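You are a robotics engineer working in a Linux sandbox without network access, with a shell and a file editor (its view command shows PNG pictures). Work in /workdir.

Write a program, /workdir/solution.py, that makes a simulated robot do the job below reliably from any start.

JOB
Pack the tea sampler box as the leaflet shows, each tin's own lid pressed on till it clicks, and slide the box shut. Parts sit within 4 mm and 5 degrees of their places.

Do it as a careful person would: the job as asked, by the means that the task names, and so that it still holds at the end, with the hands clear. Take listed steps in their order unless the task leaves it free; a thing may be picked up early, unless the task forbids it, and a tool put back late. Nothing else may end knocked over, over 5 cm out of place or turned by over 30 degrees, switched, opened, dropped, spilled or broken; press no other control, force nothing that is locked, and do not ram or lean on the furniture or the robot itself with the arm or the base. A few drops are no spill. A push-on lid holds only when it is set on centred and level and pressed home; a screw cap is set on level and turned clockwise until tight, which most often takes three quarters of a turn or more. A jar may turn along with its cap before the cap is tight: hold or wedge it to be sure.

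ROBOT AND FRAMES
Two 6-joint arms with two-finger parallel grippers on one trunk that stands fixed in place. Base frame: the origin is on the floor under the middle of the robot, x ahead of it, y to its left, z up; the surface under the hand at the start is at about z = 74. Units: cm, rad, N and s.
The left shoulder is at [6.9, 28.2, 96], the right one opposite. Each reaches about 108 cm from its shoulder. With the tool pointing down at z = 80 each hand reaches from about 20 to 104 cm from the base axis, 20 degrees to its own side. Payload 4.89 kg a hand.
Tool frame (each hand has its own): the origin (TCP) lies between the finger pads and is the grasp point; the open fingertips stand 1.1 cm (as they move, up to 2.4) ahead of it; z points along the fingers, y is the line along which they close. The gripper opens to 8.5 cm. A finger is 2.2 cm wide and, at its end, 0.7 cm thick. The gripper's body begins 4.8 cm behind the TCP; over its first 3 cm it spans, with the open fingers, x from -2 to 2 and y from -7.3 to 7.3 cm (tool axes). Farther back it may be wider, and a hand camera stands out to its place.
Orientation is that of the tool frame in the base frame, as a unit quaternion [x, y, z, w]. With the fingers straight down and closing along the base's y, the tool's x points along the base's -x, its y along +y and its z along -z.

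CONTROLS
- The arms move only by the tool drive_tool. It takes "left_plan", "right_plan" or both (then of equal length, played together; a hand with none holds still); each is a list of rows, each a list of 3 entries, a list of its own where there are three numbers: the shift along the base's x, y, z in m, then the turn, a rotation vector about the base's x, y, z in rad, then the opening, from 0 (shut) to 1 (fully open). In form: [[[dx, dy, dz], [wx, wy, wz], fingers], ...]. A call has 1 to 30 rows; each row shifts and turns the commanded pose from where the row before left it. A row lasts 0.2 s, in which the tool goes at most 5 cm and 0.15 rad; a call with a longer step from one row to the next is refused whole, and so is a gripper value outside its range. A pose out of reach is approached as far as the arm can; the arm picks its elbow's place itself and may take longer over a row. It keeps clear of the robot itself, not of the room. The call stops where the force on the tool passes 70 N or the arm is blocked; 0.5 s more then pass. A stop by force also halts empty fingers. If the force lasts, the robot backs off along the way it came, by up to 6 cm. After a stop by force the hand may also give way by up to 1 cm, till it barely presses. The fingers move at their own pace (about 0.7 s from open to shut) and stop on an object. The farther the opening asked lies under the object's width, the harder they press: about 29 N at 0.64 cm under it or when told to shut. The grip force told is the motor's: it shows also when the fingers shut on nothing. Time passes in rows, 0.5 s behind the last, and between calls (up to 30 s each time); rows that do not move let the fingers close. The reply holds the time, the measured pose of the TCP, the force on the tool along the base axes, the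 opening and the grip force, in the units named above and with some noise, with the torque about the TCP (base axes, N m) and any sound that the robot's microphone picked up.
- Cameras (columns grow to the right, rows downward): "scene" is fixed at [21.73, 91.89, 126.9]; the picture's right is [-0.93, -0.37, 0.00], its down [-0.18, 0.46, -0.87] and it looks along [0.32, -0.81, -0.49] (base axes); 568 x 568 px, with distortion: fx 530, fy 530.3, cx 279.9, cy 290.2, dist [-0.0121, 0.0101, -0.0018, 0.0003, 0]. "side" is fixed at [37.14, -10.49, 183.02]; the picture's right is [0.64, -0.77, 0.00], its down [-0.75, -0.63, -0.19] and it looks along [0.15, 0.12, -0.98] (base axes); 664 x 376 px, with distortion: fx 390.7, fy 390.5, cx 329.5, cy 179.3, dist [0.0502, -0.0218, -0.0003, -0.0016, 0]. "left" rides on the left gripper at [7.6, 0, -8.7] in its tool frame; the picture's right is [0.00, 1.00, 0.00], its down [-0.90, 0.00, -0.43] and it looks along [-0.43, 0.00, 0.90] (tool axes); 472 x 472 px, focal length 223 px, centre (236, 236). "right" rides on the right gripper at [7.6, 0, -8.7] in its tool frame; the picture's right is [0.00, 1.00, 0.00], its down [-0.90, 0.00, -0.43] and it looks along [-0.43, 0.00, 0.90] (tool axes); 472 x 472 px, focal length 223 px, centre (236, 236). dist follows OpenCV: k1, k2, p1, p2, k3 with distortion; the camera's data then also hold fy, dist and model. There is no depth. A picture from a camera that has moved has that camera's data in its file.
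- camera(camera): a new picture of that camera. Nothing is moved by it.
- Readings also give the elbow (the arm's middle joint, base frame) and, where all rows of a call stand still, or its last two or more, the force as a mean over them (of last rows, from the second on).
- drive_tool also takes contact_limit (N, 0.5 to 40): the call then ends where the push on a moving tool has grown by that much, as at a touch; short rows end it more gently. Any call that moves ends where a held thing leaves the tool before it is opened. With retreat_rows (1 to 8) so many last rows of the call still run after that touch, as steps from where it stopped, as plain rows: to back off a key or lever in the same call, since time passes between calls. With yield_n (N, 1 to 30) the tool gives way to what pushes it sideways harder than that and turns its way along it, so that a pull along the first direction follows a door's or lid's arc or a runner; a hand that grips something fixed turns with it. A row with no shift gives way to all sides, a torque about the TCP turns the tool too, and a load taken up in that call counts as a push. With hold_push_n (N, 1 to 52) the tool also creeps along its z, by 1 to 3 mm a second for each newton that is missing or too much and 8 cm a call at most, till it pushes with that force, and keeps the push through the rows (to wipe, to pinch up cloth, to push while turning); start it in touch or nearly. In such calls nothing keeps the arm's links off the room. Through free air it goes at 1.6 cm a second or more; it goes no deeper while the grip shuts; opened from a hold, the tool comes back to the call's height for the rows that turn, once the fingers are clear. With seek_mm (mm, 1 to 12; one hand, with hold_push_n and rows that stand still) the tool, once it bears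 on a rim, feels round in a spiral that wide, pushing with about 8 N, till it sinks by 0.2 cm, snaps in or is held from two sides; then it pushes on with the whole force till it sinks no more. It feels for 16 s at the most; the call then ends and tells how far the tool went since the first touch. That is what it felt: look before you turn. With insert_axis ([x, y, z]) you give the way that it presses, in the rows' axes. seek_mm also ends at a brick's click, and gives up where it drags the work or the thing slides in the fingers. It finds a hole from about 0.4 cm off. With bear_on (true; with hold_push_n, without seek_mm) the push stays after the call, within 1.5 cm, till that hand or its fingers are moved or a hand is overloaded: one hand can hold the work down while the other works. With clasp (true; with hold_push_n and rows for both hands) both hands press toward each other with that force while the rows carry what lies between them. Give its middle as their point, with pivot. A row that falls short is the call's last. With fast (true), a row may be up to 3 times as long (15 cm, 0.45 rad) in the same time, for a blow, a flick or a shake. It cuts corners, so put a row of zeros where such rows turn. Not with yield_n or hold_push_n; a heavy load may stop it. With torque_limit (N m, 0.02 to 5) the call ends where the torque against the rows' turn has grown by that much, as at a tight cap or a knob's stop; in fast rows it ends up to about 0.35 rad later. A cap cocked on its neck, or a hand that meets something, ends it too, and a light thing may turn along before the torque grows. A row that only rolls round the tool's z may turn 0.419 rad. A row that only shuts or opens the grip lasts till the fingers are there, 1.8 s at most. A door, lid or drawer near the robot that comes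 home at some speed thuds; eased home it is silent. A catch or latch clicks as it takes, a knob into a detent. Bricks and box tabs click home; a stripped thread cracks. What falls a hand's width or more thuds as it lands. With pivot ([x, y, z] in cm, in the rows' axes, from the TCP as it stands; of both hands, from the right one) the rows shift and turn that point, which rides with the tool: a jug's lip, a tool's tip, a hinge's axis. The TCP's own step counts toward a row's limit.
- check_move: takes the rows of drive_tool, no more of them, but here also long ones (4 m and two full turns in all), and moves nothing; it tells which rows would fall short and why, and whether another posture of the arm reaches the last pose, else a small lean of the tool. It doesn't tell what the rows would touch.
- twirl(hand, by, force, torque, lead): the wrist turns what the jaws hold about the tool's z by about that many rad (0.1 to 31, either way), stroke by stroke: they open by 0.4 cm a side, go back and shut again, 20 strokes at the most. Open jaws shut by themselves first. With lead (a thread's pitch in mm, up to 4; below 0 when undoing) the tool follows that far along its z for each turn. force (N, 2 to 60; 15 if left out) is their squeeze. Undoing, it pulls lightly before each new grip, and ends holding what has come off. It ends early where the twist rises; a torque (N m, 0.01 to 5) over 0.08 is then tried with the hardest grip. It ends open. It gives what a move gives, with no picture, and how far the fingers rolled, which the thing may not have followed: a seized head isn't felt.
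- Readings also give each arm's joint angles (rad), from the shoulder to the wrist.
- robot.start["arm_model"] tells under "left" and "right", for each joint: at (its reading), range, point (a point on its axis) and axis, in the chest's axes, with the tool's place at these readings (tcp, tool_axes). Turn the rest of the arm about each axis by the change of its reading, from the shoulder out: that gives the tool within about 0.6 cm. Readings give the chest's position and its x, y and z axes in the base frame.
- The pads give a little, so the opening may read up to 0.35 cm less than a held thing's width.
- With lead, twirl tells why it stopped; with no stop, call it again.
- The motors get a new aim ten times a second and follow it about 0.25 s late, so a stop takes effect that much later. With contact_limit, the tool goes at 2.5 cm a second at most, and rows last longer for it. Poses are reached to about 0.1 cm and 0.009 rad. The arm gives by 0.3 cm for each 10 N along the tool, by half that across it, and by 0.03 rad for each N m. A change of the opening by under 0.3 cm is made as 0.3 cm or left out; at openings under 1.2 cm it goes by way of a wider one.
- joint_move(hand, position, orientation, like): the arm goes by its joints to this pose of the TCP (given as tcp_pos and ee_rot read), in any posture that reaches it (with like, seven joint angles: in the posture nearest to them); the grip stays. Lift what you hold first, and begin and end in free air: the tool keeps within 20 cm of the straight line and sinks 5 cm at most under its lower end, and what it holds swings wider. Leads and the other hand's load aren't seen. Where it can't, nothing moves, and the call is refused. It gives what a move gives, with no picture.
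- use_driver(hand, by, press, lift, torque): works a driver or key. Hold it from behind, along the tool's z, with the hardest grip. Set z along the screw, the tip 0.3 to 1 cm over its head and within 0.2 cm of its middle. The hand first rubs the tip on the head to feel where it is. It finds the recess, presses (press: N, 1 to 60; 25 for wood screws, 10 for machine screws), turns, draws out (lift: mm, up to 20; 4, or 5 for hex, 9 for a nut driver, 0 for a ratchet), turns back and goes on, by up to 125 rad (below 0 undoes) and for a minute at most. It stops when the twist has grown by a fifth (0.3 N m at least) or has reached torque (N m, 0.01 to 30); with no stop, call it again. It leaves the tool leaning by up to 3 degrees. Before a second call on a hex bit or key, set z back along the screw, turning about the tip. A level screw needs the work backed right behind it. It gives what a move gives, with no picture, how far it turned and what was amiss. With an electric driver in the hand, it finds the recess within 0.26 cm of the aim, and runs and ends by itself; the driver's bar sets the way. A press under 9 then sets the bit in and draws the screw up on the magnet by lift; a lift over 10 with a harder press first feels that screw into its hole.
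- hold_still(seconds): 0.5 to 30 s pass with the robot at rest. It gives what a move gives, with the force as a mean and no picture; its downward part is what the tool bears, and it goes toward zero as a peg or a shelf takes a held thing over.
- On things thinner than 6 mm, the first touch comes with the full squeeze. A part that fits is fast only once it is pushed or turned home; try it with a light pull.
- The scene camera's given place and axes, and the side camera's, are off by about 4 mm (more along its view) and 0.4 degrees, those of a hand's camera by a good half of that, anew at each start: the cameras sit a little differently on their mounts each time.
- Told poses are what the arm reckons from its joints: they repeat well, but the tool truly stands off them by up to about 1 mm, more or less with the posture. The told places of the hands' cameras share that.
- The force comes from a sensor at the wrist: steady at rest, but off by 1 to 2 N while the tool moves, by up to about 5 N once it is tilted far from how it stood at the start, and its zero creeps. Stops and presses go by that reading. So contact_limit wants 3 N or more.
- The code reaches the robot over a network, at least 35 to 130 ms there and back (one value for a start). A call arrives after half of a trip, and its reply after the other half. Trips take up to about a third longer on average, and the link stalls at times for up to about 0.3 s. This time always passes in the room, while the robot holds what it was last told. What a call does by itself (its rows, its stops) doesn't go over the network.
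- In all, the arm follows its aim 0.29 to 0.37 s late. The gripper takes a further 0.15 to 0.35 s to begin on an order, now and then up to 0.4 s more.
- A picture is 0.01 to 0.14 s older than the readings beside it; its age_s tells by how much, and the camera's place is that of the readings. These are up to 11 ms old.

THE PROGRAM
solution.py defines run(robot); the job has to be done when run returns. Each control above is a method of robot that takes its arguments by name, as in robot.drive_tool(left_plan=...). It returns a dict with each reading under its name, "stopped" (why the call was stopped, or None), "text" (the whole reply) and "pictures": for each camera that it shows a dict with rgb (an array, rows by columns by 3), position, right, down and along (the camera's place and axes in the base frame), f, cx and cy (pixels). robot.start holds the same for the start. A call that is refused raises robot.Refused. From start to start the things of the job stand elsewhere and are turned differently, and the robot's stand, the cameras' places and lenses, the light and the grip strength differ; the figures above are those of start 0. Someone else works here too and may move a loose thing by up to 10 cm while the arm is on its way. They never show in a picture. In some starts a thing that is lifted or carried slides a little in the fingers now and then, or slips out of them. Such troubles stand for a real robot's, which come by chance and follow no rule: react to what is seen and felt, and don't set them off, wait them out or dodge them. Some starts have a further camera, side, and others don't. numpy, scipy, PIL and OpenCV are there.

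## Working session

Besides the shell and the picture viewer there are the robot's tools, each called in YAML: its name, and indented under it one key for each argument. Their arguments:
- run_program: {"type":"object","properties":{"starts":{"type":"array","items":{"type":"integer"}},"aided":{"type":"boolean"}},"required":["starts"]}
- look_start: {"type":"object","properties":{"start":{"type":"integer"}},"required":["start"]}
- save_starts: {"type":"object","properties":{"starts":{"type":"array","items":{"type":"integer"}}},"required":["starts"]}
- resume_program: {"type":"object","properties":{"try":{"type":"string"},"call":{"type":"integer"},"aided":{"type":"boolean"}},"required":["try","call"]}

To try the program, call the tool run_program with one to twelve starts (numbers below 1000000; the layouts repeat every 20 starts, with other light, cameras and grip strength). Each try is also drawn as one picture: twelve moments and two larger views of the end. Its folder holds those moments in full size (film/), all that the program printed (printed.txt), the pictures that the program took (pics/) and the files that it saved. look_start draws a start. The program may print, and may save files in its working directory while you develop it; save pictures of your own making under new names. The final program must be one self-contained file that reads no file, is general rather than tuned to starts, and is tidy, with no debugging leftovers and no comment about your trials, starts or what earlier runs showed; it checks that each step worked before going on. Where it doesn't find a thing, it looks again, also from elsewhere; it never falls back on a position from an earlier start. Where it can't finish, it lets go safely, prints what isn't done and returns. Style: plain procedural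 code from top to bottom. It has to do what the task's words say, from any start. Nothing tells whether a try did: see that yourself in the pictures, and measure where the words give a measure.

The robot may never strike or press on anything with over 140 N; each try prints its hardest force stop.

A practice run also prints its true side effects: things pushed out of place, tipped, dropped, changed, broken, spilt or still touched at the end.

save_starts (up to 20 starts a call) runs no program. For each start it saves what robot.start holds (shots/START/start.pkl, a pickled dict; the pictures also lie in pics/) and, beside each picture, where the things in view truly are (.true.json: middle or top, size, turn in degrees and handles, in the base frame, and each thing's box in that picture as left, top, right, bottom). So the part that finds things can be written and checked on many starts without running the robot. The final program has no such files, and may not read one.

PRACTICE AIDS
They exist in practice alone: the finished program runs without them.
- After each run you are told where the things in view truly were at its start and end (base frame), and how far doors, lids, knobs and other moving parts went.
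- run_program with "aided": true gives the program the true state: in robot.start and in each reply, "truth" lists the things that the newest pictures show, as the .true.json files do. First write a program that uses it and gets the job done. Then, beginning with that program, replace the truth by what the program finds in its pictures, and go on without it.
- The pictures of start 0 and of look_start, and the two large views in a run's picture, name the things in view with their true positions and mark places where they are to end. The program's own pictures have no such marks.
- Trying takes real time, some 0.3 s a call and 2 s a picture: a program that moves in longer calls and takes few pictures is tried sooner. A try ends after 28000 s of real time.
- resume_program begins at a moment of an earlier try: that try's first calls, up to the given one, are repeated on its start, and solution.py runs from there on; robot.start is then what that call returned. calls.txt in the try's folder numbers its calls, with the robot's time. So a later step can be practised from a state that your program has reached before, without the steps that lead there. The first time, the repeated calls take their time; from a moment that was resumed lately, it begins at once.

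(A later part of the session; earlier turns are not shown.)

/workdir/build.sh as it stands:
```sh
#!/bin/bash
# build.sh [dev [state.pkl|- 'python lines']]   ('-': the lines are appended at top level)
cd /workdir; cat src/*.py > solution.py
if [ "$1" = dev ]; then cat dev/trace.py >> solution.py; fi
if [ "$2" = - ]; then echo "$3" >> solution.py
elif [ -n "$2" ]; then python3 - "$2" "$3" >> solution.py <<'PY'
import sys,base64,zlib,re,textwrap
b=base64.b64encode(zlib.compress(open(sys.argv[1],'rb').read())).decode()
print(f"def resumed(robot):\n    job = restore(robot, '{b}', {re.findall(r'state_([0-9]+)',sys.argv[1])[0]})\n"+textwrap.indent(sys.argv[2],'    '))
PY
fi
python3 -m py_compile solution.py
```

```bash
cd /workdir; cat src/d_vision.py src/e_search.py | tail -n +331; cat src/f_grip.py
```

```text
            find_leaflet(job, views)
        job.lost = set(job.loose) - find_loose_things(job, views)
        if not job.lost:
            break
    if job.box is None:
        raise Trouble("cannot find the box")


def calibrate(job, hand):
    park(job, OTHER[hand])
    centre = apply(job.box, (0, 0, 3.0))
    for turn in (0, 30):
        views = [look(job, hand, viewpoint(centre, height, yaw + turn)) for height, yaw in ((36, 0), (24, 80), (24, -80), (22, 0))]
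        if find_box(job, views[:1], around(job.box, 12)) and calibrate_on_box(job, hand, views) > 0.7:
            return
        centre = apply(job.box, (0, 0, 3.0))
    raise Trouble("cannot measure the box")


def refind_box(job, views, covers=()):
    """Follows the small shifts of the box, as this hand reckons its place. Returns whether it is still there."""
    box = raised(job.box, job.table[views[0].hand] - job.box[2, 3])
    offsets = [frame(x, y) for x, y in ((0.6, 0), (-0.6, 0), (0, 0.6), (0, -0.6))]
    box, support = fit_widely(job, views, FILLED_BOX, box, [0.5, 0.5, 0, 0, 0, 0.03], offsets, covers)
    if support > 0.55:
        job.box = box
    return support > 0.55


# ---------------------------------------------------------------- finding a part that lies askew

VOXEL = 0.25


def paint_in(job, view, name):
    """How much each pixel has a colour of this tin or cap: that of the paint, which both share, or that of the tea."""
    colours = view.rgb / job.grey[view.hand] + 0.03
    hues = np.log(colours[..., ::2] / colours[..., 1:2]) @ (1, 1j)
    ratios = np.array([hues / complex(*COLOURS[key]) for key in (name, name[:-3] + "cap")])
    return np.float32(np.clip(1.3 * ratios.real, 0, 1) * np.exp(-(np.angle(ratios) / 0.5) ** 2)).max(0)


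def edge_field(job, views, corner, size, known):
    """For each cell of a block of space, a matrix M such that d M d tells how well the views agree on an edge along d,
    and how well they agree on the part's paint. Cells on known things are left empty, cells inside speak against edges."""
    points = corner + VOXEL * np.indices(size, np.float32).reshape(3, -1).T
    field, paint, count = np.zeros((len(points), 3, 3), np.float32), 0.0, 0.5
    for view in views:
        camera = eye(job, view)
        local = apply(inverse(camera), points).astype(np.float32)
        at = pixels(view, local).astype(np.float32).reshape(size[0], -1, 2)
        along_y, along_x = np.gradient(cv2.GaussianBlur(view.rgb, (0, 0), 0.6), axis=(0, 1))
        doubled = ((along_x + 1j * along_y) ** 2).sum(2)
        doubled /= np.abs(doubled) + 30
        doubled = (sample(np.float32(doubled.real), at) + 1j * sample(np.float32(doubled.imag), at)).ravel()
        cos, sin, clear = np.cos(np.angle(doubled) / 2), np.sin(np.angle(doubled) / 2), clear_at(job, view, at).ravel()
        normal = unit(np.c_[cos, sin, -(cos * local[:, 0] + sin * local[:, 1]) / local[:, 2]])
        for sign, vectors in ((1, np.cross(normal, unit(local))), (-1, normal)):
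            vectors = np.float32(vectors @ camera[:3, :3].T * np.sqrt(np.abs(doubled) * clear)[:, None])
            field += sign * vectors[:, :, None] * vectors[:, None, :]
        paint = paint + clear * sample(view.paint, at).ravel()
        count = count + clear
    field, paint = field / np.float32(np.maximum(count, 3))[:, None, None], paint / np.maximum(count, 3)
    for (margin, value), (pose, thing) in product(((0.25, 0.0), (-0.15, -0.5)), known):
        local = apply(inverse(pose), points)
        near = np.flatnonzero(((local > corners_of(thing).min(0) - 0.3) & (local < corners_of(thing).max(0) + 0.3)).all(1))
        for block in thing.blocks:
            inside = near[((local[near] > block[0::2] - margin) & (local[near] < block[1::2] + margin)).all(1)]
            field[inside], paint[inside] = value * np.eye(3), 0.0
    return SimpleNamespace(corner=corner, edges=field.reshape(*size, 3, 3), paint=paint.reshape(size))


def pose_scores(field, edges, marks, turns, places):
    """How well the field bears out edges and marks of paint, for many poses at once. The upper ones count most."""
    scores = []
    for first in range(0, len(turns), 5000):
        turned = np.float32(turns[first:first + 5000].as_matrix()).transpose(0, 2, 1)
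        points, ways = np.float32(np.vstack([edges[:, :3], marks[:, :3]])) @ turned, np.float32(edges[:, 3:6]) @ turned
        cells = np.round((points + places[first:first + 5000, None] - field.corner) / VOXEL).astype(int)
        inside = ((cells >= 0) & (cells < field.paint.shape)).all(2)
        on_edges, on_marks = np.split((cells * inside[..., None]).transpose(2, 0, 1), [len(edges)], axis=2)
        values = np.hstack([np.einsum("pei,peij,pej->pe", ways, field.edges[tuple(on_edges)], ways),
                            (field.paint[tuple(on_marks)] - 0.3) * marks[:, 3]])
        scores.append((values * inside * np.clip(1 + points[..., 2] / 2, 0.2, 1.5) - (cells[..., 2] < -2)).mean(1))
    return np.concatenate(scores)


def spread_out(places, scores, size, each):
    """The indices of the best few in each cube of this size, the best first."""
    order = np.argsort(-scores)
    _, cubes = np.unique(np.floor(places[order] / size) @ (1e6, 1e3, 1), return_inverse=True)
    by_cube = np.argsort(cubes, kind="stable")
    ranks = np.arange(len(order)) - np.searchsorted(cubes[by_cube], cubes[by_cube])
    return order[np.sort(by_cube[ranks < each])]


def likely_poses(field, part, count):
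    """Lays the part's edges at random onto the strongest edges in the field, then improves the best of those poses."""
    chance = np.random.default_rng(0)
    edges = part.whole.edges[chance.permutation(len(part.whole.edges))[:70]] - [*part.middle, 0, 0, 0, 0]
    marks = PAINT.get(part.kind, np.zeros((0, 4))) - [*part.middle, 0]
    cells = np.argwhere(((field.edges ** 2).sum((3, 4)) > 0.05) & (field.paint > 0))
    if len(cells) < 30:
        return []
    strengths, ways = np.linalg.eigh(field.edges[tuple(cells.T)])
    promise = strengths[:, 2] * np.minimum(gaussian_filter(field.paint, 4)[tuple(cells.T)], 0.25)
    seeds = chance.choice(spread_out(cells, promise, 8, 40)[:2500], 200000)
    own, seen = edges[chance.integers(len(edges), size=len(seeds))], ways[seeds, :, 2]
    turns = (Rotation.from_rotvec(seen * chance.uniform(-np.pi, np.pi, (len(seeds), 1)))
             * Rotation.from_rotvec(np.pi * unit(own[:, 3:6] + seen * chance.choice((-1, 1), (len(seeds), 1)))))
    places = field.corner + VOXEL * cells[seeds] - turns.apply(own[:, :3])
    best = spread_out(places, pose_scores(field, edges, marks, turns, places), 1.0, 8)[:600]
    turns, places, size = turns[best], places[best], np.abs(edges[:, :3]).max()
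    scores = pose_scores(field, edges, marks, turns, places)
    for scatter in np.linspace(0.3, 0.04, 150):
        tried_turns = Rotation.from_rotvec(chance.normal(0, scatter / size, places.shape)) * turns
        tried_places = places + chance.normal(0, 0.7 * scatter, places.shape)
        tried = pose_scores(field, edges, marks, tried_turns, tried_places)
        better = tried > scores
        turns = Rotation.from_quat(np.where(better[:, None], tried_turns.as_quat(), turns.as_quat()))
        places[better], scores[better] = tried_places[better], tried[better]
    return [nudge(np.r_[places[index], turns[index].as_rotvec()]) for index in spread_out(places, scores, 1.0, 1)[:count]]


def paint_share(job, views, name, pose, covers):
    """How much of a tin or cap at this pose shows its paint where it should."""
    marks = PAINT[name[-3:]]
    points, found = apply(pose, marks[marks[:, 3] > 0, :3]), [np.zeros(5)]
    for view in views:
        seen = in_sight(job, view, points, [(pose, PARTS[name].whole), *covers])
        found.append(sample(view.paint, pixels(view, apply(inverse(eye(job, view)), points))[None])[0][seen])
    return np.concatenate(found).mean()


def laid_flat(name, pose, level):
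    """The nearest pose in which the part rests on a level surface, and which of its axes then points up."""
    part, up = PARTS[name], pose[2, :3]
    pose = pose @ frame(yaw=np.degrees(np.arctan2(up[1], up[0])) * (name in COLOURS))
    axis = np.abs(pose[2, :3]).argmax()
    upright, middle = pose[:3, axis] * np.sign(pose[2, axis]), apply(pose, part.middle)
    pose = nudge([0, 0, 0, *np.pi * unit(upright + (0, 0, 1))]) @ nudge([0, 0, 0, *np.pi * upright]) @ pose
    shift = middle - apply(pose, part.middle)
    return frame(*shift[:2], level - apply(pose, corners_of(part.seen))[:, 2].min()) @ pose, np.eye(3)[axis]


def weigh(job, views, name, pose, known, up=None):
    """Fits a part near a pose, freely or as resting with its axis up. Returns how believable the result is, and its pose.
    It should show its edges and its paint, and neither hover nor reach into other things."""
    part, table = PARTS[name], job.table[views[0].hand]
    spread = [0.3, 0.3, 0.3, 0.1, 0.1, 0.1] if up is None else np.r_[0.3 - 0.27 * up, 0.003 + 0.1 * up]
    pose, support = fit(job, views, part.whole, pose, spread, (3, 2, 1.5), known)
    seen = np.mean([len(edges_in_sight(job, view, part.whole, pose, known)) for view in views]) / len(part.whole.edges)
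    paint = paint_share(job, views, name, pose, known) if name in COLOURS else 1.0
    points = apply(pose, np.vstack([part.whole.edges[:, :3], part.middle]))
    neighbour = gap(points, known)
    room = min(neighbour, points[:, 2].min() - table)
    sunk = np.mean(gaps(0.7 * points + 0.3 * points[-1], known) < 0.05)
    doubt = max(0.0, abs(room) - 0.3) / 2 + (up is None) * (0.02 + 0.06 * (neighbour > 0.4))
    doubt += 3 * max(0.0, 0.12 - paint) + max(0.0, sunk - 0.3)
    return 2 * (support - 0.5) * seen + min(paint, 0.5) / 2 - doubt, pose


def find_askew(job, views, name, place):
    """How believable the best pose is for a part that lies anyhow near a place, and that pose."""
    part, table = PARTS[name], job.table[views[0].hand]
    known = [(pose, thing) for pose, thing in things(job, name) if apart(pose, place) < 36]
    for view in views:
        view.paint = paint_in(job, view, name) if name in COLOURS else np.ones(view.rgb.shape[:2], np.float32)
    field = edge_field(job, views, np.array([place[0, 3] - 14, place[1, 3] - 14, table + 0.3]), (112, 112, 44), known)
    poses = [middle @ frame(*-part.middle) for middle in likely_poses(field, part, 20)]
    poses += [pose for pose, _ in search(job, views, part.seen, around(place, 12), 4, 360.0 * (name not in COLOURS))]
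    poses += [job.box @ seat for seat in part.seats[:1] if over_box(job, place)]
    trials = [weigh(job, views, name, pose, known) for pose in poses]
    flips = [frame(*part.middle, pitch=pitch, roll=roll) @ frame(*-part.middle)
             for pitch in (0, 180) for roll in (0, 180)[:1 if name in COLOURS else 2]]
    for (_, pose), flip in product(sorted(trials, key=itemgetter(0))[-4:], flips):
        trials.append(weigh(job, views, name, pose @ flip, known))
        pose, up = laid_flat(name, trials[-1][1], table + FLOOR * over_box(job, pose))
        trials.append(weigh(job, views, name, pose, known, up))
    return max(trials, key=itemgetter(0), default=(0.0, None))


def look_around(job, place):
    """Close views of a place from all sides, steep and slanting by turns."""
    hand = hand_for(job, place)
    point, job.fingers[hand] = (*place[:2, 3], job.table[hand] + 2), FULL_OPENING
    ahead = -wrist_angle(hand, tool_at(*point))
    tools = [viewpoint(point, height, ahead + turn, slant)
             for turn, (height, slant) in zip(np.linspace(-150, 150, 8), cycle([(23, 14), (19, 32)]))]
    return [look(job, hand, tool) for tool in tools if leaflet_gap(job, apply(tool, bulk(job, hand))) > 2]


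def relocate(job, name):
    """Looks over the whole table, then closely wherever the part may be."""
    last = job.loose[name]
    survey(job, [0.0])
    places = [frame(x, y) for x in (42, 60, 78) for y in range(-45, 46, 18)]
    places.sort(key=lambda place: apart(place, job.box if last is None else last))
    best = 0.0, None
    for place in [job.loose[name]] * (name not in job.lost) + [last] * (last is not None) + places:
        views = look_around(job, place)
        if len(views) >= 3:
            refind_box(job, views)
            best = max(best, find_askew(job, views, name, place), key=itemgetter(0))
        if best[0] > 0.36:
            break
    if best[0] < 0.25:
        raise Trouble(f"cannot find the {name}")
    job.loose[name] = best[1]
    job.lost.discard(name)


# ---------------------------------------------------------------- picking up

def strain(hand, tool):
    """Grows as the wrist and the arm come near to their limits and as the tool leans."""
    angle, spare = posture(hand, tool)
    return max(0.0, abs(angle) - 145) / 10 + abs(angle) / 2000 + max(0.0, 10 - spare) / 4 + tilt_of(tool @ DOWN) / 100


def tried_before(job, hand, tool):
    """Grows with each grasp that this hand has missed at that place, the more the more alike it was."""
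    steps = [twist(missed, tool) for missed in job.misses[hand]]
    return sum(0.5 + (np.linalg.norm(step[3:]) < 0.4) for step in steps if np.linalg.norm(step[:3]) < 3.0)


def ease_of(job, hand, name, tool, width):
    """How easily the hand takes a part of this width at this pose, and the opening to come with. None if it can't."""
    others, own = things(job, name), [(job.loose[name], PARTS[name].seen)]
    shut = apply(tool, hand_shape(width).edges[:, :3])
    if (tilt_of(tool @ DOWN) > 50 or not within_reach(hand, tool) or shut[:, 2].min() < job.table[hand] + 0.03
            or gap(shut, others, 0.1) < 0.02):
        return None
    choices, trouble = [], strain(hand, tool) + tried_before(job, hand, tool)
    for wide in (width + 1.5, width + 1.0, width + 0.5):
        points = apply(tool, hand_shape(wide).edges[:, :3])
        room, play_room = gap(points - 0.3 * tool[:3, 2], others, 1.5), gap(points, own, 1.0)
        if play_room > 0.1 and room > 0.02:
            choices.append((min(room, play_room) + 0.3 * room - trouble, wide))
        if room > play_room > 0.5:
            break
    return max(choices, default=None)


def best_seat(job, hand, name, hold):
    """The seat that is easiest to reach with this hold, and what it costs."""
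    def cost(seat):
        tool = job.box @ seat @ hold
        room = leaflet_gap(job, apply(tool, hand_shape(FULL_OPENING).edges[::3, :3]))
        return strain(hand, tool) + max(0.0, 1.5 - room) + 100 * (not within_reach(hand, tool))

    seat = min(PARTS[name].seats, key=cost)
    return seat, cost(seat) + 2.0 * (hold[2, 3] - PARTS[name].holds[0][2, 3])


def choose_hold(job, name):
    """The easiest way to take a part so that it can be put in: the hand, the part's spin, the hold and the opening."""
    part, choices = PARTS[name], []
    place = job.box @ frame(30.0) if part.kind == "lid" else job.loose[name]
    for hand, hold in product(HANDS, part.holds):
        cost = best_seat(job, hand, name, hold)[1] + hand_cost(job, hand, place)
        for spin in part.spins if cost < 100 else ():
            tool = job.loose[name] @ frame(yaw=spin) @ hold
            ease = ease_of(job, hand, name, tool, part.width)
            if ease and tried_before(job, hand, tool) < 2.0:
                choices.append((ease[0] - cost, hand, frame(yaw=spin), hold, ease[1]))
    return max(choices, key=itemgetter(0))[1:] if choices else None


def spot(job, hand, name, level):
    """Measures a part that stands at this level, close to where it was seen last."""
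    view, part, pose = take(job, hand), PARTS[name], job.loose[name]
    pose = frame(*pose[:2, 3], job.table[hand] + level, yaw_of(pose))
    offsets = [frame(x, y) for x, y in ((0.4, 0), (-0.4, 0), (0, 0.4), (0, -0.4))] + [frame(yaw=180)] * (part.kind == "long")
    pose, support = fit_widely(job, [view], part.seen, pose, [0.5, 0.5, 0, 0, 0, 0.05 * (name not in COLOURS)], offsets,
                               [(job.box, FILLED_BOX)])
    if support < 0.6:
        raise Trouble(f"the {name} is not where it was")
    turned = abs(wrap(yaw_of(pose) - yaw_of(job.loose[name]))) > 90
    job.loose[name] = pose
    return turned


def grasp(job, hand, name, hold, width):
    """Closes the fingers on a part, coming in along them. The pads centre it and turn it flat against themselves."""
    goal = job.loose[name] @ hold
    job.misses[hand].append(goal)
    settle(job, hand, backed(goal, 2.0), 0.08)
    feel(job, hand, goal, limit=5.0)
    x, _, z, _, pitch, _ = twist(tool_pose(job, hand), goal)
    if np.hypot(x, z) < 0.3:
        wide, found = job.fingers[hand], set_fingers(job, hand, width - 0.8)
        if abs(found - width + 0.05) < 0.3 and found > 0.4 * width:
            del job.loose[name], job.misses[hand][-1]
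            job.grips[hand] = SimpleNamespace(name=name, hand=hand, width=found, pose=nudge([x, 0, z, 0, pitch, 0]) @ inverse(hold))
            return job.grips[hand]
        set_fingers(job, hand, wide)
    play(job, hand, route(job, hand, [backed(goal, 5.0)], 1.5))
    raise Trouble(f"the fingers missed the {name}")


def fetch(job, name):
    """Takes a part in a hold from which it can be put in. Returns the grip."""
    part, pose, choice = PARTS[name], job.loose[name], choose_hold(job, name)
    if choice is None:
        return fetch_askew(job, name)
    hand, spin, hold, wide = choice
    take_on(job, hand, pose)
    job.loose[name], job.fingers[hand], level = pose @ spin, wide, FLOOR * (name in DIVIDERS)
    travel(job, hand, backed(job.loose[name] @ hold, 6.0))
    if tilt_of(pose) < 4 and abs(pose[2, 3] - job.table[hand] - level) < 0.3 and not over_box(job, pose):
        if spot(job, hand, name, level):
            return fetch(job, name)
    grip = grasp(job, hand, name, hold, part.width)
    grip.seat = best_seat(job, hand, name, hold)[0]
    if name in DIVIDERS:
        feel(job, hand, backed(job.aim[hand], 1.6), limit=10.0)
    return grip


def pinches_on(job, hand, name):
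    """All ways to take a part as it lies, the easiest first, as their ease, the hold, the width and the opening."""
    pose, found = job.loose[name], []
    for (point, axis, width), sign in product(PARTS[name].pinches, (1, -1)):
        across = sign * pose[:3, :3] @ axis
        if abs(across[2]) < 0.75:
            down, upright = unit(across[2] * across - (0, 0, 1)), frame(*apply(pose, point))
            upright[:3, :3] = np.c_[np.cross(across, down), across, down]
            for swing, depth in product((0, -20, 20, -40, 40), (0.14, 0.4, 0.9)):
                tool = backed(upright @ frame(pitch=swing), tip_length(width) - depth)
                ease = ease_of(job, hand, name, tool, width)
                if ease:
                    found.append((ease[0] + depth, inverse(pose) @ tool, width, ease[1]))
    return sorted(found, key=lambda pinch: -pinch[0])


def free_spot(job, name, hands):
    """A place on the table with room around it, in easy reach of these hands."""
    others = things(job, name)
    spots = [np.array([x, y, job.box[2, 3] + 1]) for x in range(44, 72, 3) for y in range(-39, 40, 3)]
    spots = [point for point in spots if all(posture(hand, tool_at(*point[:2], point[2] + 15))[1] > 14 for hand in hands)]
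    return max(spots, key=lambda point: gap(point[None], others, 11.0) - 0.05 * abs(point[1]) - 0.02 * point[0])


def meeting_pose(giver, name, pinch, hold, point):
    """Where a part is passed on above a point: both tools lean alike, each from its own side, their cameras high."""
    across = SIDE[giver] * unit(hold[:3, 2] - pinch[:3, 2])
    up = 0.1 * (pinch[:3, 0] + hold[:3, 0]) - pinch[:3, 2] - hold[:3, 2]
    up, turn = unit(up - (up @ across) * across), np.eye(4)
    turn[:3, :3] = np.cross(across, up), across, up
    lean = max(tilt_of(turn @ tool @ DOWN) for tool in (pinch, hold))
    return frame(*point[:2], point[2] + CLEAR_HEIGHT + 2 + max(0.0, lean - 50) / 3) @ turn @ frame(*-PARTS[name].middle)


def plan_handover(job, giver, name, pinches):
    """The best pinch from which the other hand can take over, with that hand's hold, its spin and the meeting pose."""
    part, taker, point, plans = PARTS[name], OTHER[giver], free_spot(job, name, HANDS), []
    taking = hand_shape(part.width + 1.8)
    holds = [(hold, best_seat(job, taker, name, hold)[1]) for hold in part.holds if hold[2, 3] == part.holds[0][2, 3]]
    for pinch, (hold, cost), spin in product(pinches[:80], holds, part.spins):
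        ease, first, width, _ = pinch
        second, giving = frame(yaw=spin) @ hold, hand_shape(width + 1.0)
        if first[:3, 2] @ second[:3, 2] < 0.6:
            room = min(gap(apply(second, taking.edges[::2, :3]), [(first, giving)], 1.5),
                       gap(apply(first, giving.edges[::2, :3]), [(second, taking)], 1.5))
            if room > 0.3:
                meeting = meeting_pose(giver, name, first, second, point)
                strains = strain(giver, meeting @ first) + strain(taker, meeting @ second)
                plans.append((ease + room - cost - strains, pinch, hold, frame(yaw=spin), meeting))
    return max(plans, key=itemgetter(0))[1:] if plans else None


def fetch_askew(job, name):
    """Takes a part as it lies. If it is turned over, it is passed to the other hand the right way round, and that
    hand's grip is returned; else it is set down where it can be taken better."""
    pose = job.loose[name]
    ways = {hand: pinches for hand in HANDS if (pinches := pinches_on(job, hand, name))}
    if not ways:
        raise Trouble(f"the fingers cannot get at the {name}")
    giver = take_on(job, max(ways, key=lambda hand: ways[hand][0][0] - hand_cost(job, hand, pose)), pose)
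    taker, plan = OTHER[giver], tilt_of(pose) > 10 and plan_handover(job, giver, name, ways[giver])
    _, first, width, job.fingers[giver] = plan[0] if plan else ways[giver][0]
    travel(job, giver, backed(pose @ first, 6.0))
    given = grasp(job, giver, name, first, width)
    feel(job, giver, backed(job.aim[giver], 1.5), limit=10.0)
    if not plan:
        free_hands(job)
        return None
    _, hold, spin, meeting = plan
    park(job, taker)
    travel(job, giver, meeting @ inverse(given.pose))
    job.loose[name], job.fingers[taker] = tool_pose(job, giver) @ given.pose @ spin, PARTS[name].width + 1.8
    travel(job, taker, backed(job.loose[name] @ hold, 8.0))
    grip = grasp(job, taker, name, hold, PARTS[name].width)
    grip.seat, job.grips[giver] = best_seat(job, taker, name, hold)[0], None
    let_go(job, giver, 1.0)
    move(job, giver, backed(job.aim[giver], 6.0))
    take_on(job, taker, meeting)
    return grip


def carry_aside(job, hand):
    """Brings what the hand holds to just above a free place on the table, turned so that it is easy to take again."""
    grip, tool = job.grips[hand], job.aim[hand]
    if tilt_of(tool @ DOWN) > 52:
        tool = tool_at(*tool[:3, 3], heading(tool))
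    middle = apply(tool @ grip.pose, PARTS[grip.name].middle)
    place = frame(*free_spot(job, grip.name, HANDS)[:2], job.table[hand] - apply(tool, bulk(job, hand))[:, 2].min())

    def cost(goal):
        job.loose[grip.name] = goal @ grip.pose
        return strain(hand, goal) + (choose_hold(job, grip.name) is None)

    goal = min((place @ frame(yaw=yaw) @ frame(*-middle[:2]) @ tool for yaw in range(0, 360, 45)), key=cost)
    del job.loose[grip.name]
    travel(job, take_on(job, hand, place), raised(goal, 2.0))


def free_hands(job):
    """Sets down what the hands hold."""
    for hand in HANDS:
        if job.grips[hand]:
            attempt(job, carry_aside, hand)
        if job.grips[hand]:
            feel(job, hand, raised(job.aim[hand], job.table[hand] - apply(job.aim[hand], bulk(job, hand))[:, 2].min()))
            let_go(job, hand, 1.0)
```

```bash
cd /workdir; cat src/g_steps.py src/h_run.py; cat dev/trace.py
```

```text
# ---------------------------------------------------------------- putting in

def tool_for(job, grip, x=0.0, y=0.0, height=0.0, yaw=0.0):
    """The tool's pose with the held part above its seat, shifted along the box's axes and turned."""
    return job.box @ frame(x, y, height) @ grip.seat @ frame(yaw=yaw) @ inverse(grip.pose)


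def measure_grip(job, grip, view):
    """Notes how the part has slid between the pads, if it has. The fingers hide most of the scoop."""
    thing, believed = PARTS[grip.name].seen, view.tool @ grip.pose
    slides = [inverse(grip.pose) @ frame(x, 0, z, pitch=pitch) @ grip.pose
              for x, z, pitch in product((0, -0.5, 0.5), (0, 0.5), (0, -7, 7))]
    pose, support = fit(job, [view], thing, believed, [0.3, 0.1, 0.3, 0.01, 0.04, 0.002], (5, 3, 1.5))
    if support < 0.8 and grip.name != "scoop":
        slid, better = fit_widely(job, [view], thing, believed, [0.3, 0.1, 0.3, 0.01, 0.06, 0.002], slides)
        if better < 0.45:
            raise Trouble(f"the {grip.name} is not held as it should be")
        pose = slid if better > support + 0.22 else pose
    x, _, z, _, pitch, _ = twist(believed, pose)
    if abs(x) < 0.3 and abs(z) < 0.33 and abs(pitch) * thing.blocks.max() < 0.4:
        pose = fit(job, [view], thing, believed, [0.2, 0, 0, 0, 0, 0], (4, 2.5, 1.5))[0]
    grip.pose = inverse(view.tool) @ pose


def check_kind(job, grip, view):
    """Makes sure by its colour that the held tin or cap is the one meant."""
    seen = tint(job, [view], view.tool @ grip.pose, TIN_HEIGHT - 0.5 if grip.name.endswith("tin") else CAP_HEIGHT)
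    misses = {name: mismatch(name, *seen) for name in (grip.name, *job.loose) if name[-3:] == grip.name[-3:]}
    if seen[1] == 1.0 and misses[grip.name] > min(misses.values()) + 0.5:
        raise Trouble(f"what the hand holds is not the {grip.name}")


def present(job, grip):
    """Carries the held part to above its seat and measures it and the box there."""
    travel(job, grip.hand, tool_for(job, grip, height=CLEAR_HEIGHT - grip.seat[2, 3]))
    rest(job, grip.hand)
    view = take(job, grip.hand)
    measure_grip(job, grip, view)
    if grip.name in COLOURS:
        check_kind(job, grip, view)
    if not refind_box(job, [view], [(view.tool @ grip.pose, PARTS[grip.name].seen)]):
        raise Trouble("the box is not where it was")


def lower(job, grip, aims, height, slack, limit=5.0):
    """Lowers the part to this height above its seat; where it catches, it tries the next of the aims."""
    hand = grip.hand
    for x, y in aims:
        level = tool_pose(job, hand)[2, 3] - tool_for(job, grip)[2, 3]
        if (x, y) != aims[0]:
            feel(job, hand, tool_for(job, grip, x, y, level + 0.25), step=0.2)
        if feel(job, hand, tool_for(job, grip, x, y, height), limit=limit, step=0.3) <= slack:
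            return True
        play(job, hand, [raised(job.aim[hand], 0.25)])
    return False


def spiral(step, x=0.0, y=0.0):
    return [(x, y)] + [(x + a, y + b) for a, b, _ in circle(step, 0, 8)[[0, 4, 2, 6, 1, 5, 3, 7], :3]]


def insert_long_divider(job, grip):
    """Its end passes the box's end wall at a distance, then goes down between the ribs."""
    hand = grip.hand
    settle(job, hand, tool_for(job, grip, 0.25, 0, 6.0), 0.08)
    if feel(job, hand, tool_for(job, grip, 0.25, 0, 3.4)):
        return False
    settle(job, hand, tool_for(job, grip, 0, 0, 3.3))
    return lower(job, grip, spiral(0.1), -0.3, 1.2, 6.0)


def insert_short_divider(job, grip):
    """It passes between the box's rims askew, then turns square and goes down into its slots."""
    hand = grip.hand
    settle(job, hand, tool_for(job, grip, 0, 0, 6.0, 18), 0.08)
    if feel(job, hand, tool_for(job, grip, 0, 0, 4.0, 18)) or feel(job, hand, tool_for(job, grip, 0, 0, 4.0), limit=6.0):
        return False
    settle(job, hand, tool_for(job, grip, 0, 0, 3.9))
    return lower(job, grip, spiral(0.1), -0.3, 1.2, 6.0)


def lowest(job, grip):
    """How near to its seat a tin or cap can be held before the fingertips meet the dividers."""
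    tips = apply(tool_for(job, grip), (0, 0, tip_length(grip.width)))[2] - job.box[2, 3]
    return max(0.05, FLOOR + DIVIDER_HEIGHT + 0.15 - tips)


def insert_tin(job, grip):
    settle(job, grip.hand, tool_for(job, grip, height=RIM - FLOOR + 0.5), 0.08)
    return lower(job, grip, spiral(0.2), lowest(job, grip), 0.8, 4.0)


def insert_cap(job, grip):
    """It passes the box's rim above the middle of its cell, then goes over the neck of its tin."""
    hand = grip.hand
    x, y = np.clip((job.packed[grip.name[:-3] + "tin"] - grip.seat)[:2, 3], -0.22, 0.22)
    settle(job, hand, tool_for(job, grip, x / 2, y / 2, RIM - CAP_SEAT + 0.4), 0.06)
    if feel(job, hand, tool_for(job, grip, x / 2, y / 2, 1.3), tool_for(job, grip, x, y, 1.15), step=0.3):
        return False
    return lower(job, grip, spiral(0.17, x, y), max(0.28, lowest(job, grip)), 0.15, 4.0)


def insert_scoop(job, grip):
    settle(job, grip.hand, tool_for(job, grip, height=6.0), 0.06)
    return lower(job, grip, [(0, 0), (-0.15, 0), (0, 0.2), (0, -0.2)], 0.03, 0.8, 4.0)


def easier_tool(job, hand, tools):
    return min(tools, key=lambda tool: strain(hand, tool) - leaflet_gap(job, apply(tool, bulk(job, hand))))


def look_over(job, hand, name):
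    """Measures the part that was just put in, from two sides, and the open tins."""
    part, yaw = PARTS[name], heading(job.aim[hand])
    point = np.r_[apply(job.loose[name], part.middle)[:2], job.table[hand] + 4.5]
    tools = [viewpoint(point, 19 + 4 * (part.kind == "lid"), yaw + turn, 18) for turn in (0, 80, -80)]
    views = [look(job, hand, tool) for tool in (tools[0], easier_tool(job, hand, tools[1:]))]
    refind_box(job, views, [(job.loose[name], part.seen)])
    seat = min(part.seats, key=lambda seat: abs(twist(job.box @ seat, job.loose[name])[5]))
    covers, along = [(job.box, FILLED_BOX)], 0.3 * (name not in DIVIDERS)
    spread = [along, 0.3, 0.1, 0.01, 0.01, 0.03 * (name not in COLOURS)]
    offsets = [frame(along), frame(-along), frame(y=0.4), frame(y=-0.4), frame(z=0.5)]
    pose, support = fit_widely(job, views, part.seen, job.box @ seat, spread, offsets, covers)
    if support < 0.55:
        raise Trouble(f"the {name} is not seen in its place")
    job.loose[name] = pose
    for tin in job.packed:
        if tin.endswith("tin") and tin[:-3] + "cap" not in (name, *job.packed):
            pose, support = fit(job, views, TIN, job.box @ job.packed[tin], [0.3, 0.3, 0, 0, 0, 0], covers=covers)
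            if support > 0.85 and sum(len(edges_in_sight(job, view, TIN, pose, covers)) for view in views) > 50:
                job.packed[tin] = inverse(job.box) @ pose


def in_place(job, name):
    part, (sideways, height, tilt, yaw) = PARTS[name], TOLERANCES[PARTS[name].kind]
    offsets = [inverse(job.box @ seat) @ job.loose[name] for seat in part.seats]
    return any(np.hypot(*(apply(offset, part.middle) - part.middle)[:2]) < sideways and abs(offset[2, 3]) < height
               and tilt_of(offset) < tilt and abs(yaw_of(offset)) <= yaw for offset in offsets)


def press_cap(job, name):
    """Presses a cap with the shut fingers until it clicks, or lies so low that it must have clicked already."""
    hand = job.worker
    home = tool_at(*job.loose[name][:2, 3], job.table[hand] + CAP_SEAT + CAP_HEIGHT + tip_length(0), heading(job.aim[hand]))
    set_fingers(job, hand, 0.0)
    travel(job, hand, raised(home, 1.6))
    high = feel(job, hand, raised(home, -0.5), step=0.25) - 0.5
    job.clicked = False
    for limit in (35.0, 40.0) if -0.3 < high < 0.65 else ():
        feel(job, hand, raised(home, -1.8), limit=limit, step=0.2)
        if job.clicked:
            break
        play(job, hand, [raised(home, 0.4), raised(home, 0.8)])
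        high = feel(job, hand, raised(home, -0.5), step=0.15) - 0.5
    play(job, hand, route(job, hand, [raised(home, 5.0)], 1.5))
    if not job.clicked and not -0.3 < high < 0.07:
        raise Trouble(f"the {name} does not click on")


# ---------------------------------------------------------------- the sliding lid

def lid_at(box, nose, height=0.0, dip=0.0):
    """The lid's pose with its nose so far along the box and above the ledge, dipping by so many degrees."""
    return box @ frame(nose, 0, LEDGE + height, pitch=-dip) @ frame(LID_HALF)


def insert_lid(job, grip):
    """One hand slides the lid in, nose first; the other watches how it lies and then backs the box."""
    hand, helper = grip.hand, OTHER[grip.hand]

    def tool(*place):
        return lid_at(job.box, *place) @ inverse(grip.pose)

    travel(job, hand, tool(BOX_END + 1.0, CLEAR_HEIGHT - LEDGE))
    job.fingers[helper], mouth = FULL_OPENING, apply(job.box, (BOX_END, 0, RIM))
    sides = [viewpoint(mouth, 19, yaw_of(job.box) + turn, 25) for turn in (65, -65)]
    views = [look(job, helper, pose) for pose in (easier_tool(job, helper, sides), viewpoint(mouth, 19, yaw_of(job.box), 25))]
    held = tool_pose(job, hand) @ grip.pose
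    droops = [frame(11, pitch=pitch, roll=roll) @ frame(-11) for pitch in (0, -2, -4) for roll in (0, -5, 5)]
    lid, support = fit_widely(job, views, SLIDER, held, [0.15, 0.3, 0.3, 0.03, 0.03, 0.01], droops)
    if not refind_box(job, views, [(lid, SLIDER)]) or support < 0.55:
        raise Trouble("cannot measure how the sliding lid lies to the box")
    grip.pose = inverse(tool_pose(job, hand)) @ lid

    job.fingers[helper] = 3.0
    stop = easier_tool(job, helper, [job.box @ tool_at(-BOX_END - 1.15, 0, 5.0, yaw) for yaw in (0, 180)])
    back = frame(*(job.box[:3, 0] * -1.2))
    travel(job, helper, raised(back @ stop, 2.0))
    feel(job, helper, back @ stop, stop, limit=3.0)

    settle(job, hand, tool(BOX_END + 0.6, 0.5, 1.0))
    entered = not (feel(job, hand, tool(11.25, 0.5, 1.0), tool(11.25, -0.1, 1.0), tool(9.5, -0.1, 1.0), limit=8.0, step=0.25)
                   or feel(job, hand, tool(7.0, 0.05), tool(-3.0, 0.05), limit=10.0, step=0.5))
    if entered:
        job.grips[hand] = None
        slack = (set_fingers(job, hand, grip.width + 1.2) - grip.width) / 2
        short = feel(job, hand, tool(LID_SEAT - LID_HALF - slack - 0.9, 0.05), limit=10.0, step=0.4) - 0.9
        job.loose[grip.name] = job.box @ frame(short) @ grip.seat
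        job.box = job.box @ frame(min(short, 0.0))
        play(job, hand, [frame(*(job.box[:3, 0] * slack)) @ job.aim[hand]])
    else:
        level = tool_pose(job, hand)[2, 3] - tool(0.0)[2, 3]
        play(job, hand, route(job, hand, [tool(BOX_END + 1.0, level)], 0.5))
    move(job, helper, back @ job.aim[helper], step=1.0)
    park(job, helper)
    return entered


def turn_for_lid(job):
    """By how much the box has to be turned for a hand to bring the lid to it past the leaflet."""
    def lid_room(turn):
        lid = lid_at(job.box @ frame(yaw=turn), BOX_END + 1.0)
        tools = [lid @ hold for hand, hold in product(HANDS, PARTS["sliding lid"].holds) if within_reach(hand, lid @ hold)]
        rooms = [leaflet_gap(job, apply(tool, hand_shape(2.0).edges[:, :3])) for tool in tools if tool[0, 3] > WORK_AREA[0] + 4]
        return min(max(rooms, default=0.0), leaflet_gap(job, apply(lid, SLIDER.edges[:, :3])))

    def swing_room(turn):
        others = [(pose, thing) for pose, thing in things(job) if pose is not job.box and not over_box(job, pose)]
        walls = rectangle(-BOX_END, BOX_END, 6.4, 0.2)[:, :3]
        return gap(np.vstack([apply(job.box @ frame(yaw=part), walls) for part in np.linspace(0, turn, 12)]), others)

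    if lid_room(0) > 0.6:
        return 0
    turns = [turn for turn in range(-130, 131, 5) if lid_room(turn) > 2.5]
    return min(turns, key=lambda turn: abs(turn) + 100 * max(0.0, 0.7 - swing_room(turn)), default=0)


def make_room_for_lid(job):
    """Where the lid could not get in, drags the box round its middle by the wall at its open end."""
    for _ in range(4):
        turn = turn_for_lid(job)
        if not turn:
            return
        hand, parts = hand_for(job, job.box @ frame(yaw=turn / 2) @ frame(30.0)), np.linspace(0, turn, abs(turn) // 2 + 2)
        hold = min((tool_at(BOX_END - 0.4, 0, 3.4 + tip_length(0.8), yaw) for yaw in (90, -90)),
                   key=lambda hold: max(strain(hand, job.box @ frame(yaw=part) @ hold) for part in parts))
        job.fingers[hand] = 2.0
        travel(job, hand, raised(job.box @ hold, 3.0))
        if feel(job, hand, job.box @ hold) < 0.5 and set_fingers(job, hand, 0.0) > 0.4:
            play(job, hand, [job.box @ frame(yaw=part) @ hold for part in parts], contact_limit=25.0)
            job.box = job.box @ frame(yaw=wrap(heading(job.aim[hand]) - heading(job.box @ hold)))
        let_go(job, hand, 1.2)
        views = [look(job, hand, viewpoint(apply(job.box, (0, 0, RIM)), height, heading(job.aim[hand]))) for height in (20, 30)]
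        if not (find_box(job, views, around(job.box, 12)) and refind_box(job, views)):
            raise Trouble("the box is not where it was")


# ---------------------------------------------------------------- the job

INSERTS = {"long": insert_long_divider, "short": insert_short_divider, "tin": insert_tin, "cap": insert_cap,
           "scoop": insert_scoop, "lid": insert_lid}


def put_in(job, grip):
    kind = PARTS[grip.name].kind
    for _ in range(3):
        if kind != "lid":
            present(job, grip)
        if INSERTS[kind](job, grip):
            let_go(job, grip.hand, 1.2 if grip.name in DIVIDERS else 0.45)
            look_over(job, grip.hand, grip.name)
            return
    raise Trouble(f"the {grip.name} does not go in")


def pack(job, name):
    """Brings one part to its seat. If it slips, is moved or ends up askew, it is looked for and taken again."""
    for _ in range(12):
        if name in job.lost:
            relocate(job, name)
        try:
            if in_place(job, name):
                if PARTS[name].kind == "cap":
                    press_cap(job, name)
                job.packed[name] = inverse(job.box) @ job.loose.pop(name)
                return
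            if grip := fetch(job, name):
                put_in(job, grip)
        except Trouble as trouble:
            print(f"Trying again: {trouble}.")
            job.lost.add(name)
            attempt(job, free_hands)
    raise Trouble(f"cannot pack the {name}")


def attempt(job, step, *details):
    """Does a step whose failure must not end the job."""
    try:
        step(job, *details)
    except (Trouble, job.robot.Refused) as trouble:
        print(f"Going on although {trouble}.")


def begin(robot):
    job = SimpleNamespace(robot=robot, now=robot.start, clicked=False, box=None, rack=None, leaflet=None, grey={},
                          table=dict.fromkeys(HANDS, 74.0), fingers=dict.fromkeys(HANDS, FULL_OPENING),
                          grips=dict.fromkeys(HANDS), worker=HANDS[1], misses={hand: [] for hand in HANDS},
                          loose=dict.fromkeys(ORDER), lost=set(ORDER), packed={})
    job.aim = {hand: tool_pose(job, hand) for hand in HANDS}
    job.told_mount = {hand: inverse(job.aim[hand]) @ camera_pose(robot.start["pictures"][hand]) for hand in HANDS}
    job.mount = dict(job.told_mount)
    return job


def run(robot):
    job = begin(robot)
    try:
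        survey(job, [0.0, -6.0, 5.0])
        for hand in HANDS:
            calibrate(job, hand)
        for name in ORDER:
            if name in (ORDER[0], ORDER[-1]):
                make_room_for_lid(job)
            pack(job, name)
    except Exception as trouble:
        print(f"Giving up: {trouble}.")
        attempt(job, free_hands)
    for hand in HANDS:
        attempt(job, park, hand)
    missing = [name for name in ORDER if name not in job.packed]
    print("Not packed: " + ", ".join(missing) + "." if missing else "The box is packed and shut.")


# ================= development tracing (not part of the final program)
import pickle, sys, time, base64, zlib, traceback
np.set_printoptions(precision=2, suppress=True, linewidth=200)
DEV = SimpleNamespace(calls=0, job=None, fits=[], drops={}, log=[], finds=[], armed=None, truth=None, tries=8, go_on=False, most=1400)
def say(*a): DEV.log.append(' '.join(map(str, a)))
class Counting:
    def __init__(s, r): s.r = r; s.start = r.start; s.Refused = r.Refused
    def __getattr__(s, k):
        f = getattr(s.r, k)
        def g(**kw):
            DEV.calls += 1; j = DEV.job
            if DEV.calls > DEV.most: raise KeyboardInterrupt('too many calls')
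            h = 'left' if 'left_plan' in kw or kw.get('hand') == 'left' else 'right'
            cut = None
            if k == 'drive_tool' and DEV.armed and j.grips[h] and 'contact_limit' not in kw and len(kw[h + '_plan']) > 5:
                rows = kw[h + '_plan']; cut = max(1, min(len(rows) - 1, int(DEV.armed * len(rows)) - 2)); DEV.armed = None
                j.fingers[h] = j.grips[h].width + 0.7
                rows = (rows + [[[0, 0, 0], [0, 0, 0], 0]] * 3)[:min(30, cut + 4)]
                kw[h + '_plan'] = rows[:cut] + [[a, b, j.fingers[h] / FULL_OPENING] for a, b, _ in rows[cut:]]
            out = f(**kw)
            if k == 'camera': DEV.truth = out.get('truth')
            if cut: out['stopped'] = 'TEST DROP: the held thing left the tool'
            if k != 'camera':
                lim = kw.get('contact_limit')
                if lim or out['stopped'] or out.get('heard'):
                    p = np.array(out[h + '_tcp_pos']); q = apply(inverse(j.box), p) if j and j.box is not None else p
                    say(f"  #{DEV.calls} {h[0]} lim {lim} box{q} F{np.array(out[h + '_ft_force'])} w{out[h + '_gripper_width']} {(out['stopped'] or '').replace('the force on the tool changed by as much as was asked', 'TOUCH').replace('stopped in ', '').split('; the commanded')[0][:200]} {out.get('heard') or ''}")
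            return out
        return g
_begin = begin
def begin(robot):
    DEV.job = _begin(Counting(robot)); return DEV.job
_take = take
def take(job, hand):
    v = _take(job, hand); v.call = DEV.calls; v.truth = DEV.truth
    if v.truth: true_places(v.truth)
    return v
DEV.told = {}
def true_places(truth):
    b = next((t for t in truth if t['name'] == 'sampler box'), None)
    if b is None: return
    B = inverse(frame(*b['centre'][:2], 74, b['yaw'])); out = []
    for t in truth:
        p = apply(B, t['centre']); n = t['name']
        if n == 'sampler box' or abs(p[0]) > 12 or abs(p[1]) > 7 or p[2] > 6.5: continue
        if n[:-4] in CELLS: g = CELLS[n[:-4]]
        elif n == 'long divider': g = (LONG_SEAT, 0)
        elif n == 'short divider': g = (min(SHORT_SEATS, key=lambda s: abs(s - p[0])), 0); n += str(g[0])
        elif n == 'caddy scoop': g = (9.2, 0)
        elif n == 'sliding lid': g = (.2, 0)
        else: continue
        d = np.r_[p[:2] - g, p[2]]
        if n not in DEV.told or np.abs(DEV.told[n] - d).max() > 0.12:
            DEV.told[n] = d; out.append(f"{n} ({d[0]:.2f} {d[1]:.2f} z{d[2]:.1f} t{t['tilt']}" + (f" y{wrap(t['yaw'] - b['yaw']):.0f})" if n[:-4] not in CELLS else ")"))
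        DEV.last = getattr(DEV, 'last', {}); DEV.last[n] = (d, t['tilt'])
    if out: say(f"  #{DEV.calls} TRUE", '; '.join(out))
def _name(th):
    return next((k for k, v in globals().items() if v is th), 'other')
def _logged(fn):
    def g(job, views, thing, pose, *a, **k):
        p, s = fn(job, views, thing, pose, *a, **k); who = sys._getframe(1).f_code.co_name
        if who not in ('fit_widely', 'best_fit', 'weigh', '<listcomp>') and not (who == 'look_over' and fn is _fit):
            d = twist(pose, p); d[3:] *= 57.3
            for v in views: DEV.fits.append((v.call, v.hand, _name(thing), pose, p, s, v.width, job.mount[v.hand], job.told_mount[v.hand]))
            say(f"  #{views[-1].call} {who} {_name(thing)} {s:.2f} {d}")
        return p, s
    return g
_fit = fit; fit = _logged(fit); fit_widely = _logged(fit_widely)
def _state(job): return {k: v for k, v in vars(job).items() if k not in ('robot', 'now')}
def _traced(name):
    f = globals()[name]
    def g(job, *a, **k):
        words = [x for x in a if isinstance(x, (str, int, float))]
        if name in STEPS_SAVED:
            pickle.dump(_state(job), open(f'state_{DEV.calls}.pkl', 'wb')); say(f"#{DEV.calls} t={job.now['clock']:.0f} {name} {words}")
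        if name == 'find_askew':
            pickle.dump((_state(job), [SimpleNamespace(**{**vars(v), 'rgb': np.uint8(np.round(v.rgb))}) for v in a[0]], a[1], a[2]), open(f'find_{DEV.calls}.pkl', 'wb'))
        if name == 'put_in' and DEV.drops.get(a[0].name): DEV.armed = DEV.drops[a[0].name].pop(0)
        t = time.time()
        try: out = f(job, *a, **k)
        except (TypeError, ValueError, KeyError, AttributeError, IndexError, NameError) as e:
            if not hasattr(e, 'told'): print(traceback.format_exc()[-400:]); e.told = 1
            raise
        except Trouble as e:
            if name == 'pack' and DEV.go_on: print('SKIPPED', a[0], e); return
            if not hasattr(e, 'told'): say(f"  #{DEV.calls} TROUBLE in {name}: {e}"); e.told = 1
            raise
        if name == 'find_askew': say(f"  #{DEV.calls} found {time.time() - t:.0f}s", None if out[1] is None else f"{out[0]:.2f} base{apply(out[1], PARTS[a[1]].middle)} box{apply(inverse(job.box) @ out[1], PARTS[a[1]].middle)} tilt {tilt_of(out[1]):.0f} yaw {yaw_of(out[1]):.0f}")
        if name == 'pinches_on': say(f"  pinches {len(out)} {time.time() - t:.0f}s", out and f"best {out[0][0]:.2f} w{out[0][2]}")
        if name == 'plan_handover': say(f"  handover {time.time() - t:.0f}s", out and f"ease {out[0][0]:.2f} w{out[0][2]} pinch at {out[0][1][:3, 3]} z {out[0][1][:3, 2]} meet {out[3][:3, 3]}")
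        if name == 'set_fingers' and job.fingers[a[0]] < out - 0.15: say(f"  #{DEV.calls} {a[0][0]} fingers {a[1]:.2f} -> {out} grip {job.now[a[0] + '_grip_force']}")
        if name == 'set_fingers' and np.linalg.norm(job.now[a[0] + '_ft_force']) > 3: say(f"  #{DEV.calls} {a[0][0]} opened {a[1]:.2f} -> {out} F{np.array(job.now[a[0] + '_ft_force'])}")
        if name == 'survey': say('  box', job.box[:3, 3], round(yaw_of(job.box), 1), 'lost', job.lost)
        if name == 'tint' and sys._getframe(1).f_code.co_name == 'check_kind': n = job.grips[a[0][0].hand].name; say('  kind', n, {k[:4]: round(float(mismatch(k, *out)), 2) for k in COLOURS if k[-3:] == n[-3:]}, round(float(out[1]), 2))
        if name == 'turn_for_lid' and out: say('  turn', out)
        return out
    globals()[name] = g
STEPS_SAVED = ['survey', 'pack', 'relocate', 'make_room_for_lid', 'fetch_askew', 'insert_lid']
for _k in STEPS_SAVED + ['set_fingers', 'find_askew', 'put_in', 'fetch', 'press_cap', 'pinches_on', 'plan_handover', 'turn_for_lid', 'free_hands', 'tint']: _traced(_k)
INSERTS['lid'] = insert_lid
_run = run
def run(robot):
    try:
        (resumed if 'resumed' in globals() else _run)(robot)
    except BaseException:
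        e = traceback.format_exc(); print(e[-40:] if 'too many calls' in e else e[-330:])
    pickle.dump(_state(DEV.job), open(f'state_{DEV.calls}.pkl', 'wb')); pickle.dump(DEV.fits, open('fits.pkl', 'wb')); open('log.txt', 'w').write('\n'.join(DEV.log) + '\n')
    print('calls', DEV.calls, 'clock', DEV.job.now['clock'])
    if hasattr(DEV, 'last'): print('off:', ' '.join(f"{n[:3]}{n[-3:]} {np.hypot(*d[:2]):.2f}" for n, (d, t) in DEV.last.items() if np.hypot(*d[:2]) > 0.25 or t > 2))
def restore(robot, blob, calls):
    job = SimpleNamespace(robot=Counting(robot), now=robot.start, **pickle.loads(zlib.decompress(base64.b64decode(blob))))
    DEV.job = job; DEV.calls = calls; return job
```

```bash
cd /workdir; cat par.sh; cat t18.py; nproc; ls runs/017_start50 runs/016_start0 | head -60
```

```text
export OMP_NUM_THREADS=1; (python3 $1 "$2" 0 > v/o0.txt 2>&1 & python3 $1 "$2" 1 > v/o1.txt 2>&1; wait); cat v/o0.txt v/o1.txt | sort -t/ -k1,1 -k2,2n -k3,3n
exec(open('dev/finds.py').read())
F=find_files(sys.argv[1]); k=int(sys.argv[2]); sels=eval(os.environ.get('SEL','[range(9)]'))
for f in F[k::2]:
    job,views,name,place,t=load_find(f); row=[]
    for sel in sels:
        v,pose=find_askew(job,[views[i] for i in sel if i<len(views)],name,place); row.append(f"{v:.2f} {errs(name,pose,t) or round(tilt_of(pose))}".ljust(20))
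    print(tag(f),name[:14].ljust(14),*row,flush=True)
    0 and pickle.dump(pose,open(f.replace('find_','pose_'),'wb'))
2
runs/016_start0:
calls.txt
film
film.png
find_278.pkl
fits.pkl
log.txt
pics
printed.txt
solution.py
state_0.pkl
state_100.pkl
state_121.pkl
state_140.pkl
state_159.pkl
state_174.pkl
state_191.pkl
state_206.pkl
state_221.pkl
state_228.pkl
state_296.pkl
state_319.pkl
state_341.pkl
state_363.pkl
state_387.pkl
state_410.pkl
state_433.pkl
state_449.pkl
state_455.pkl
state_480.pkl
state_52.pkl
state_77.pkl

runs/017_start50:
calls.txt
film
film.png
find_147.pkl
find_197.pkl
find_249.pkl
find_299.pkl
find_351.pkl
find_403.pkl
find_453.pkl
fits.pkl
log.txt
pics
printed.txt
solution.py
state_0.pkl
state_147.pkl
state_197.pkl
state_249.pkl
state_299.pkl
state_351.pkl
state_403.pkl
state_453.pkl
state_454.pkl
state_52.pkl
state_74.pkl
```

```bash
cd /workdir; time (SEL='[range(9)]' bash par.sh t18.py 016); time (SEL='[range(9)]' bash par.sh t18.py 017_start50)
```

```text
016/0/278 cacao tin      0.62 0              
016/1/223 blue pea tin   0.54 0              
016/1/290 mint tin       0.62 0              
016/1/372 hibiscus tin   0.63 0              
016/1/437 cacao tin      0.60 0              
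016/1/625 scoop          0.67 0              
017/50/147 first short di 0.50 (0.17, 180)    
017/50/197 first short di 0.50 (0.15, 0)      
017/50/249 first short di 0.51 (0.19, 180)    
017/50/299 first short di 0.52 (0.11, 0)      
017/50/351 first short di 0.52 (0.18, 180)    
017/50/403 first short di 0.48 (0.21, 180)    
017/50/453 first short di 0.50 (0.11, 0)      
real	0m38.166s
user	1m12.260s
sys	0m0.950s

real	0m38.535s
user	1m7.362s
sys	0m0.570s
```

```bash
cd /workdir; ./build.sh dev
```

```text
(no output)
```

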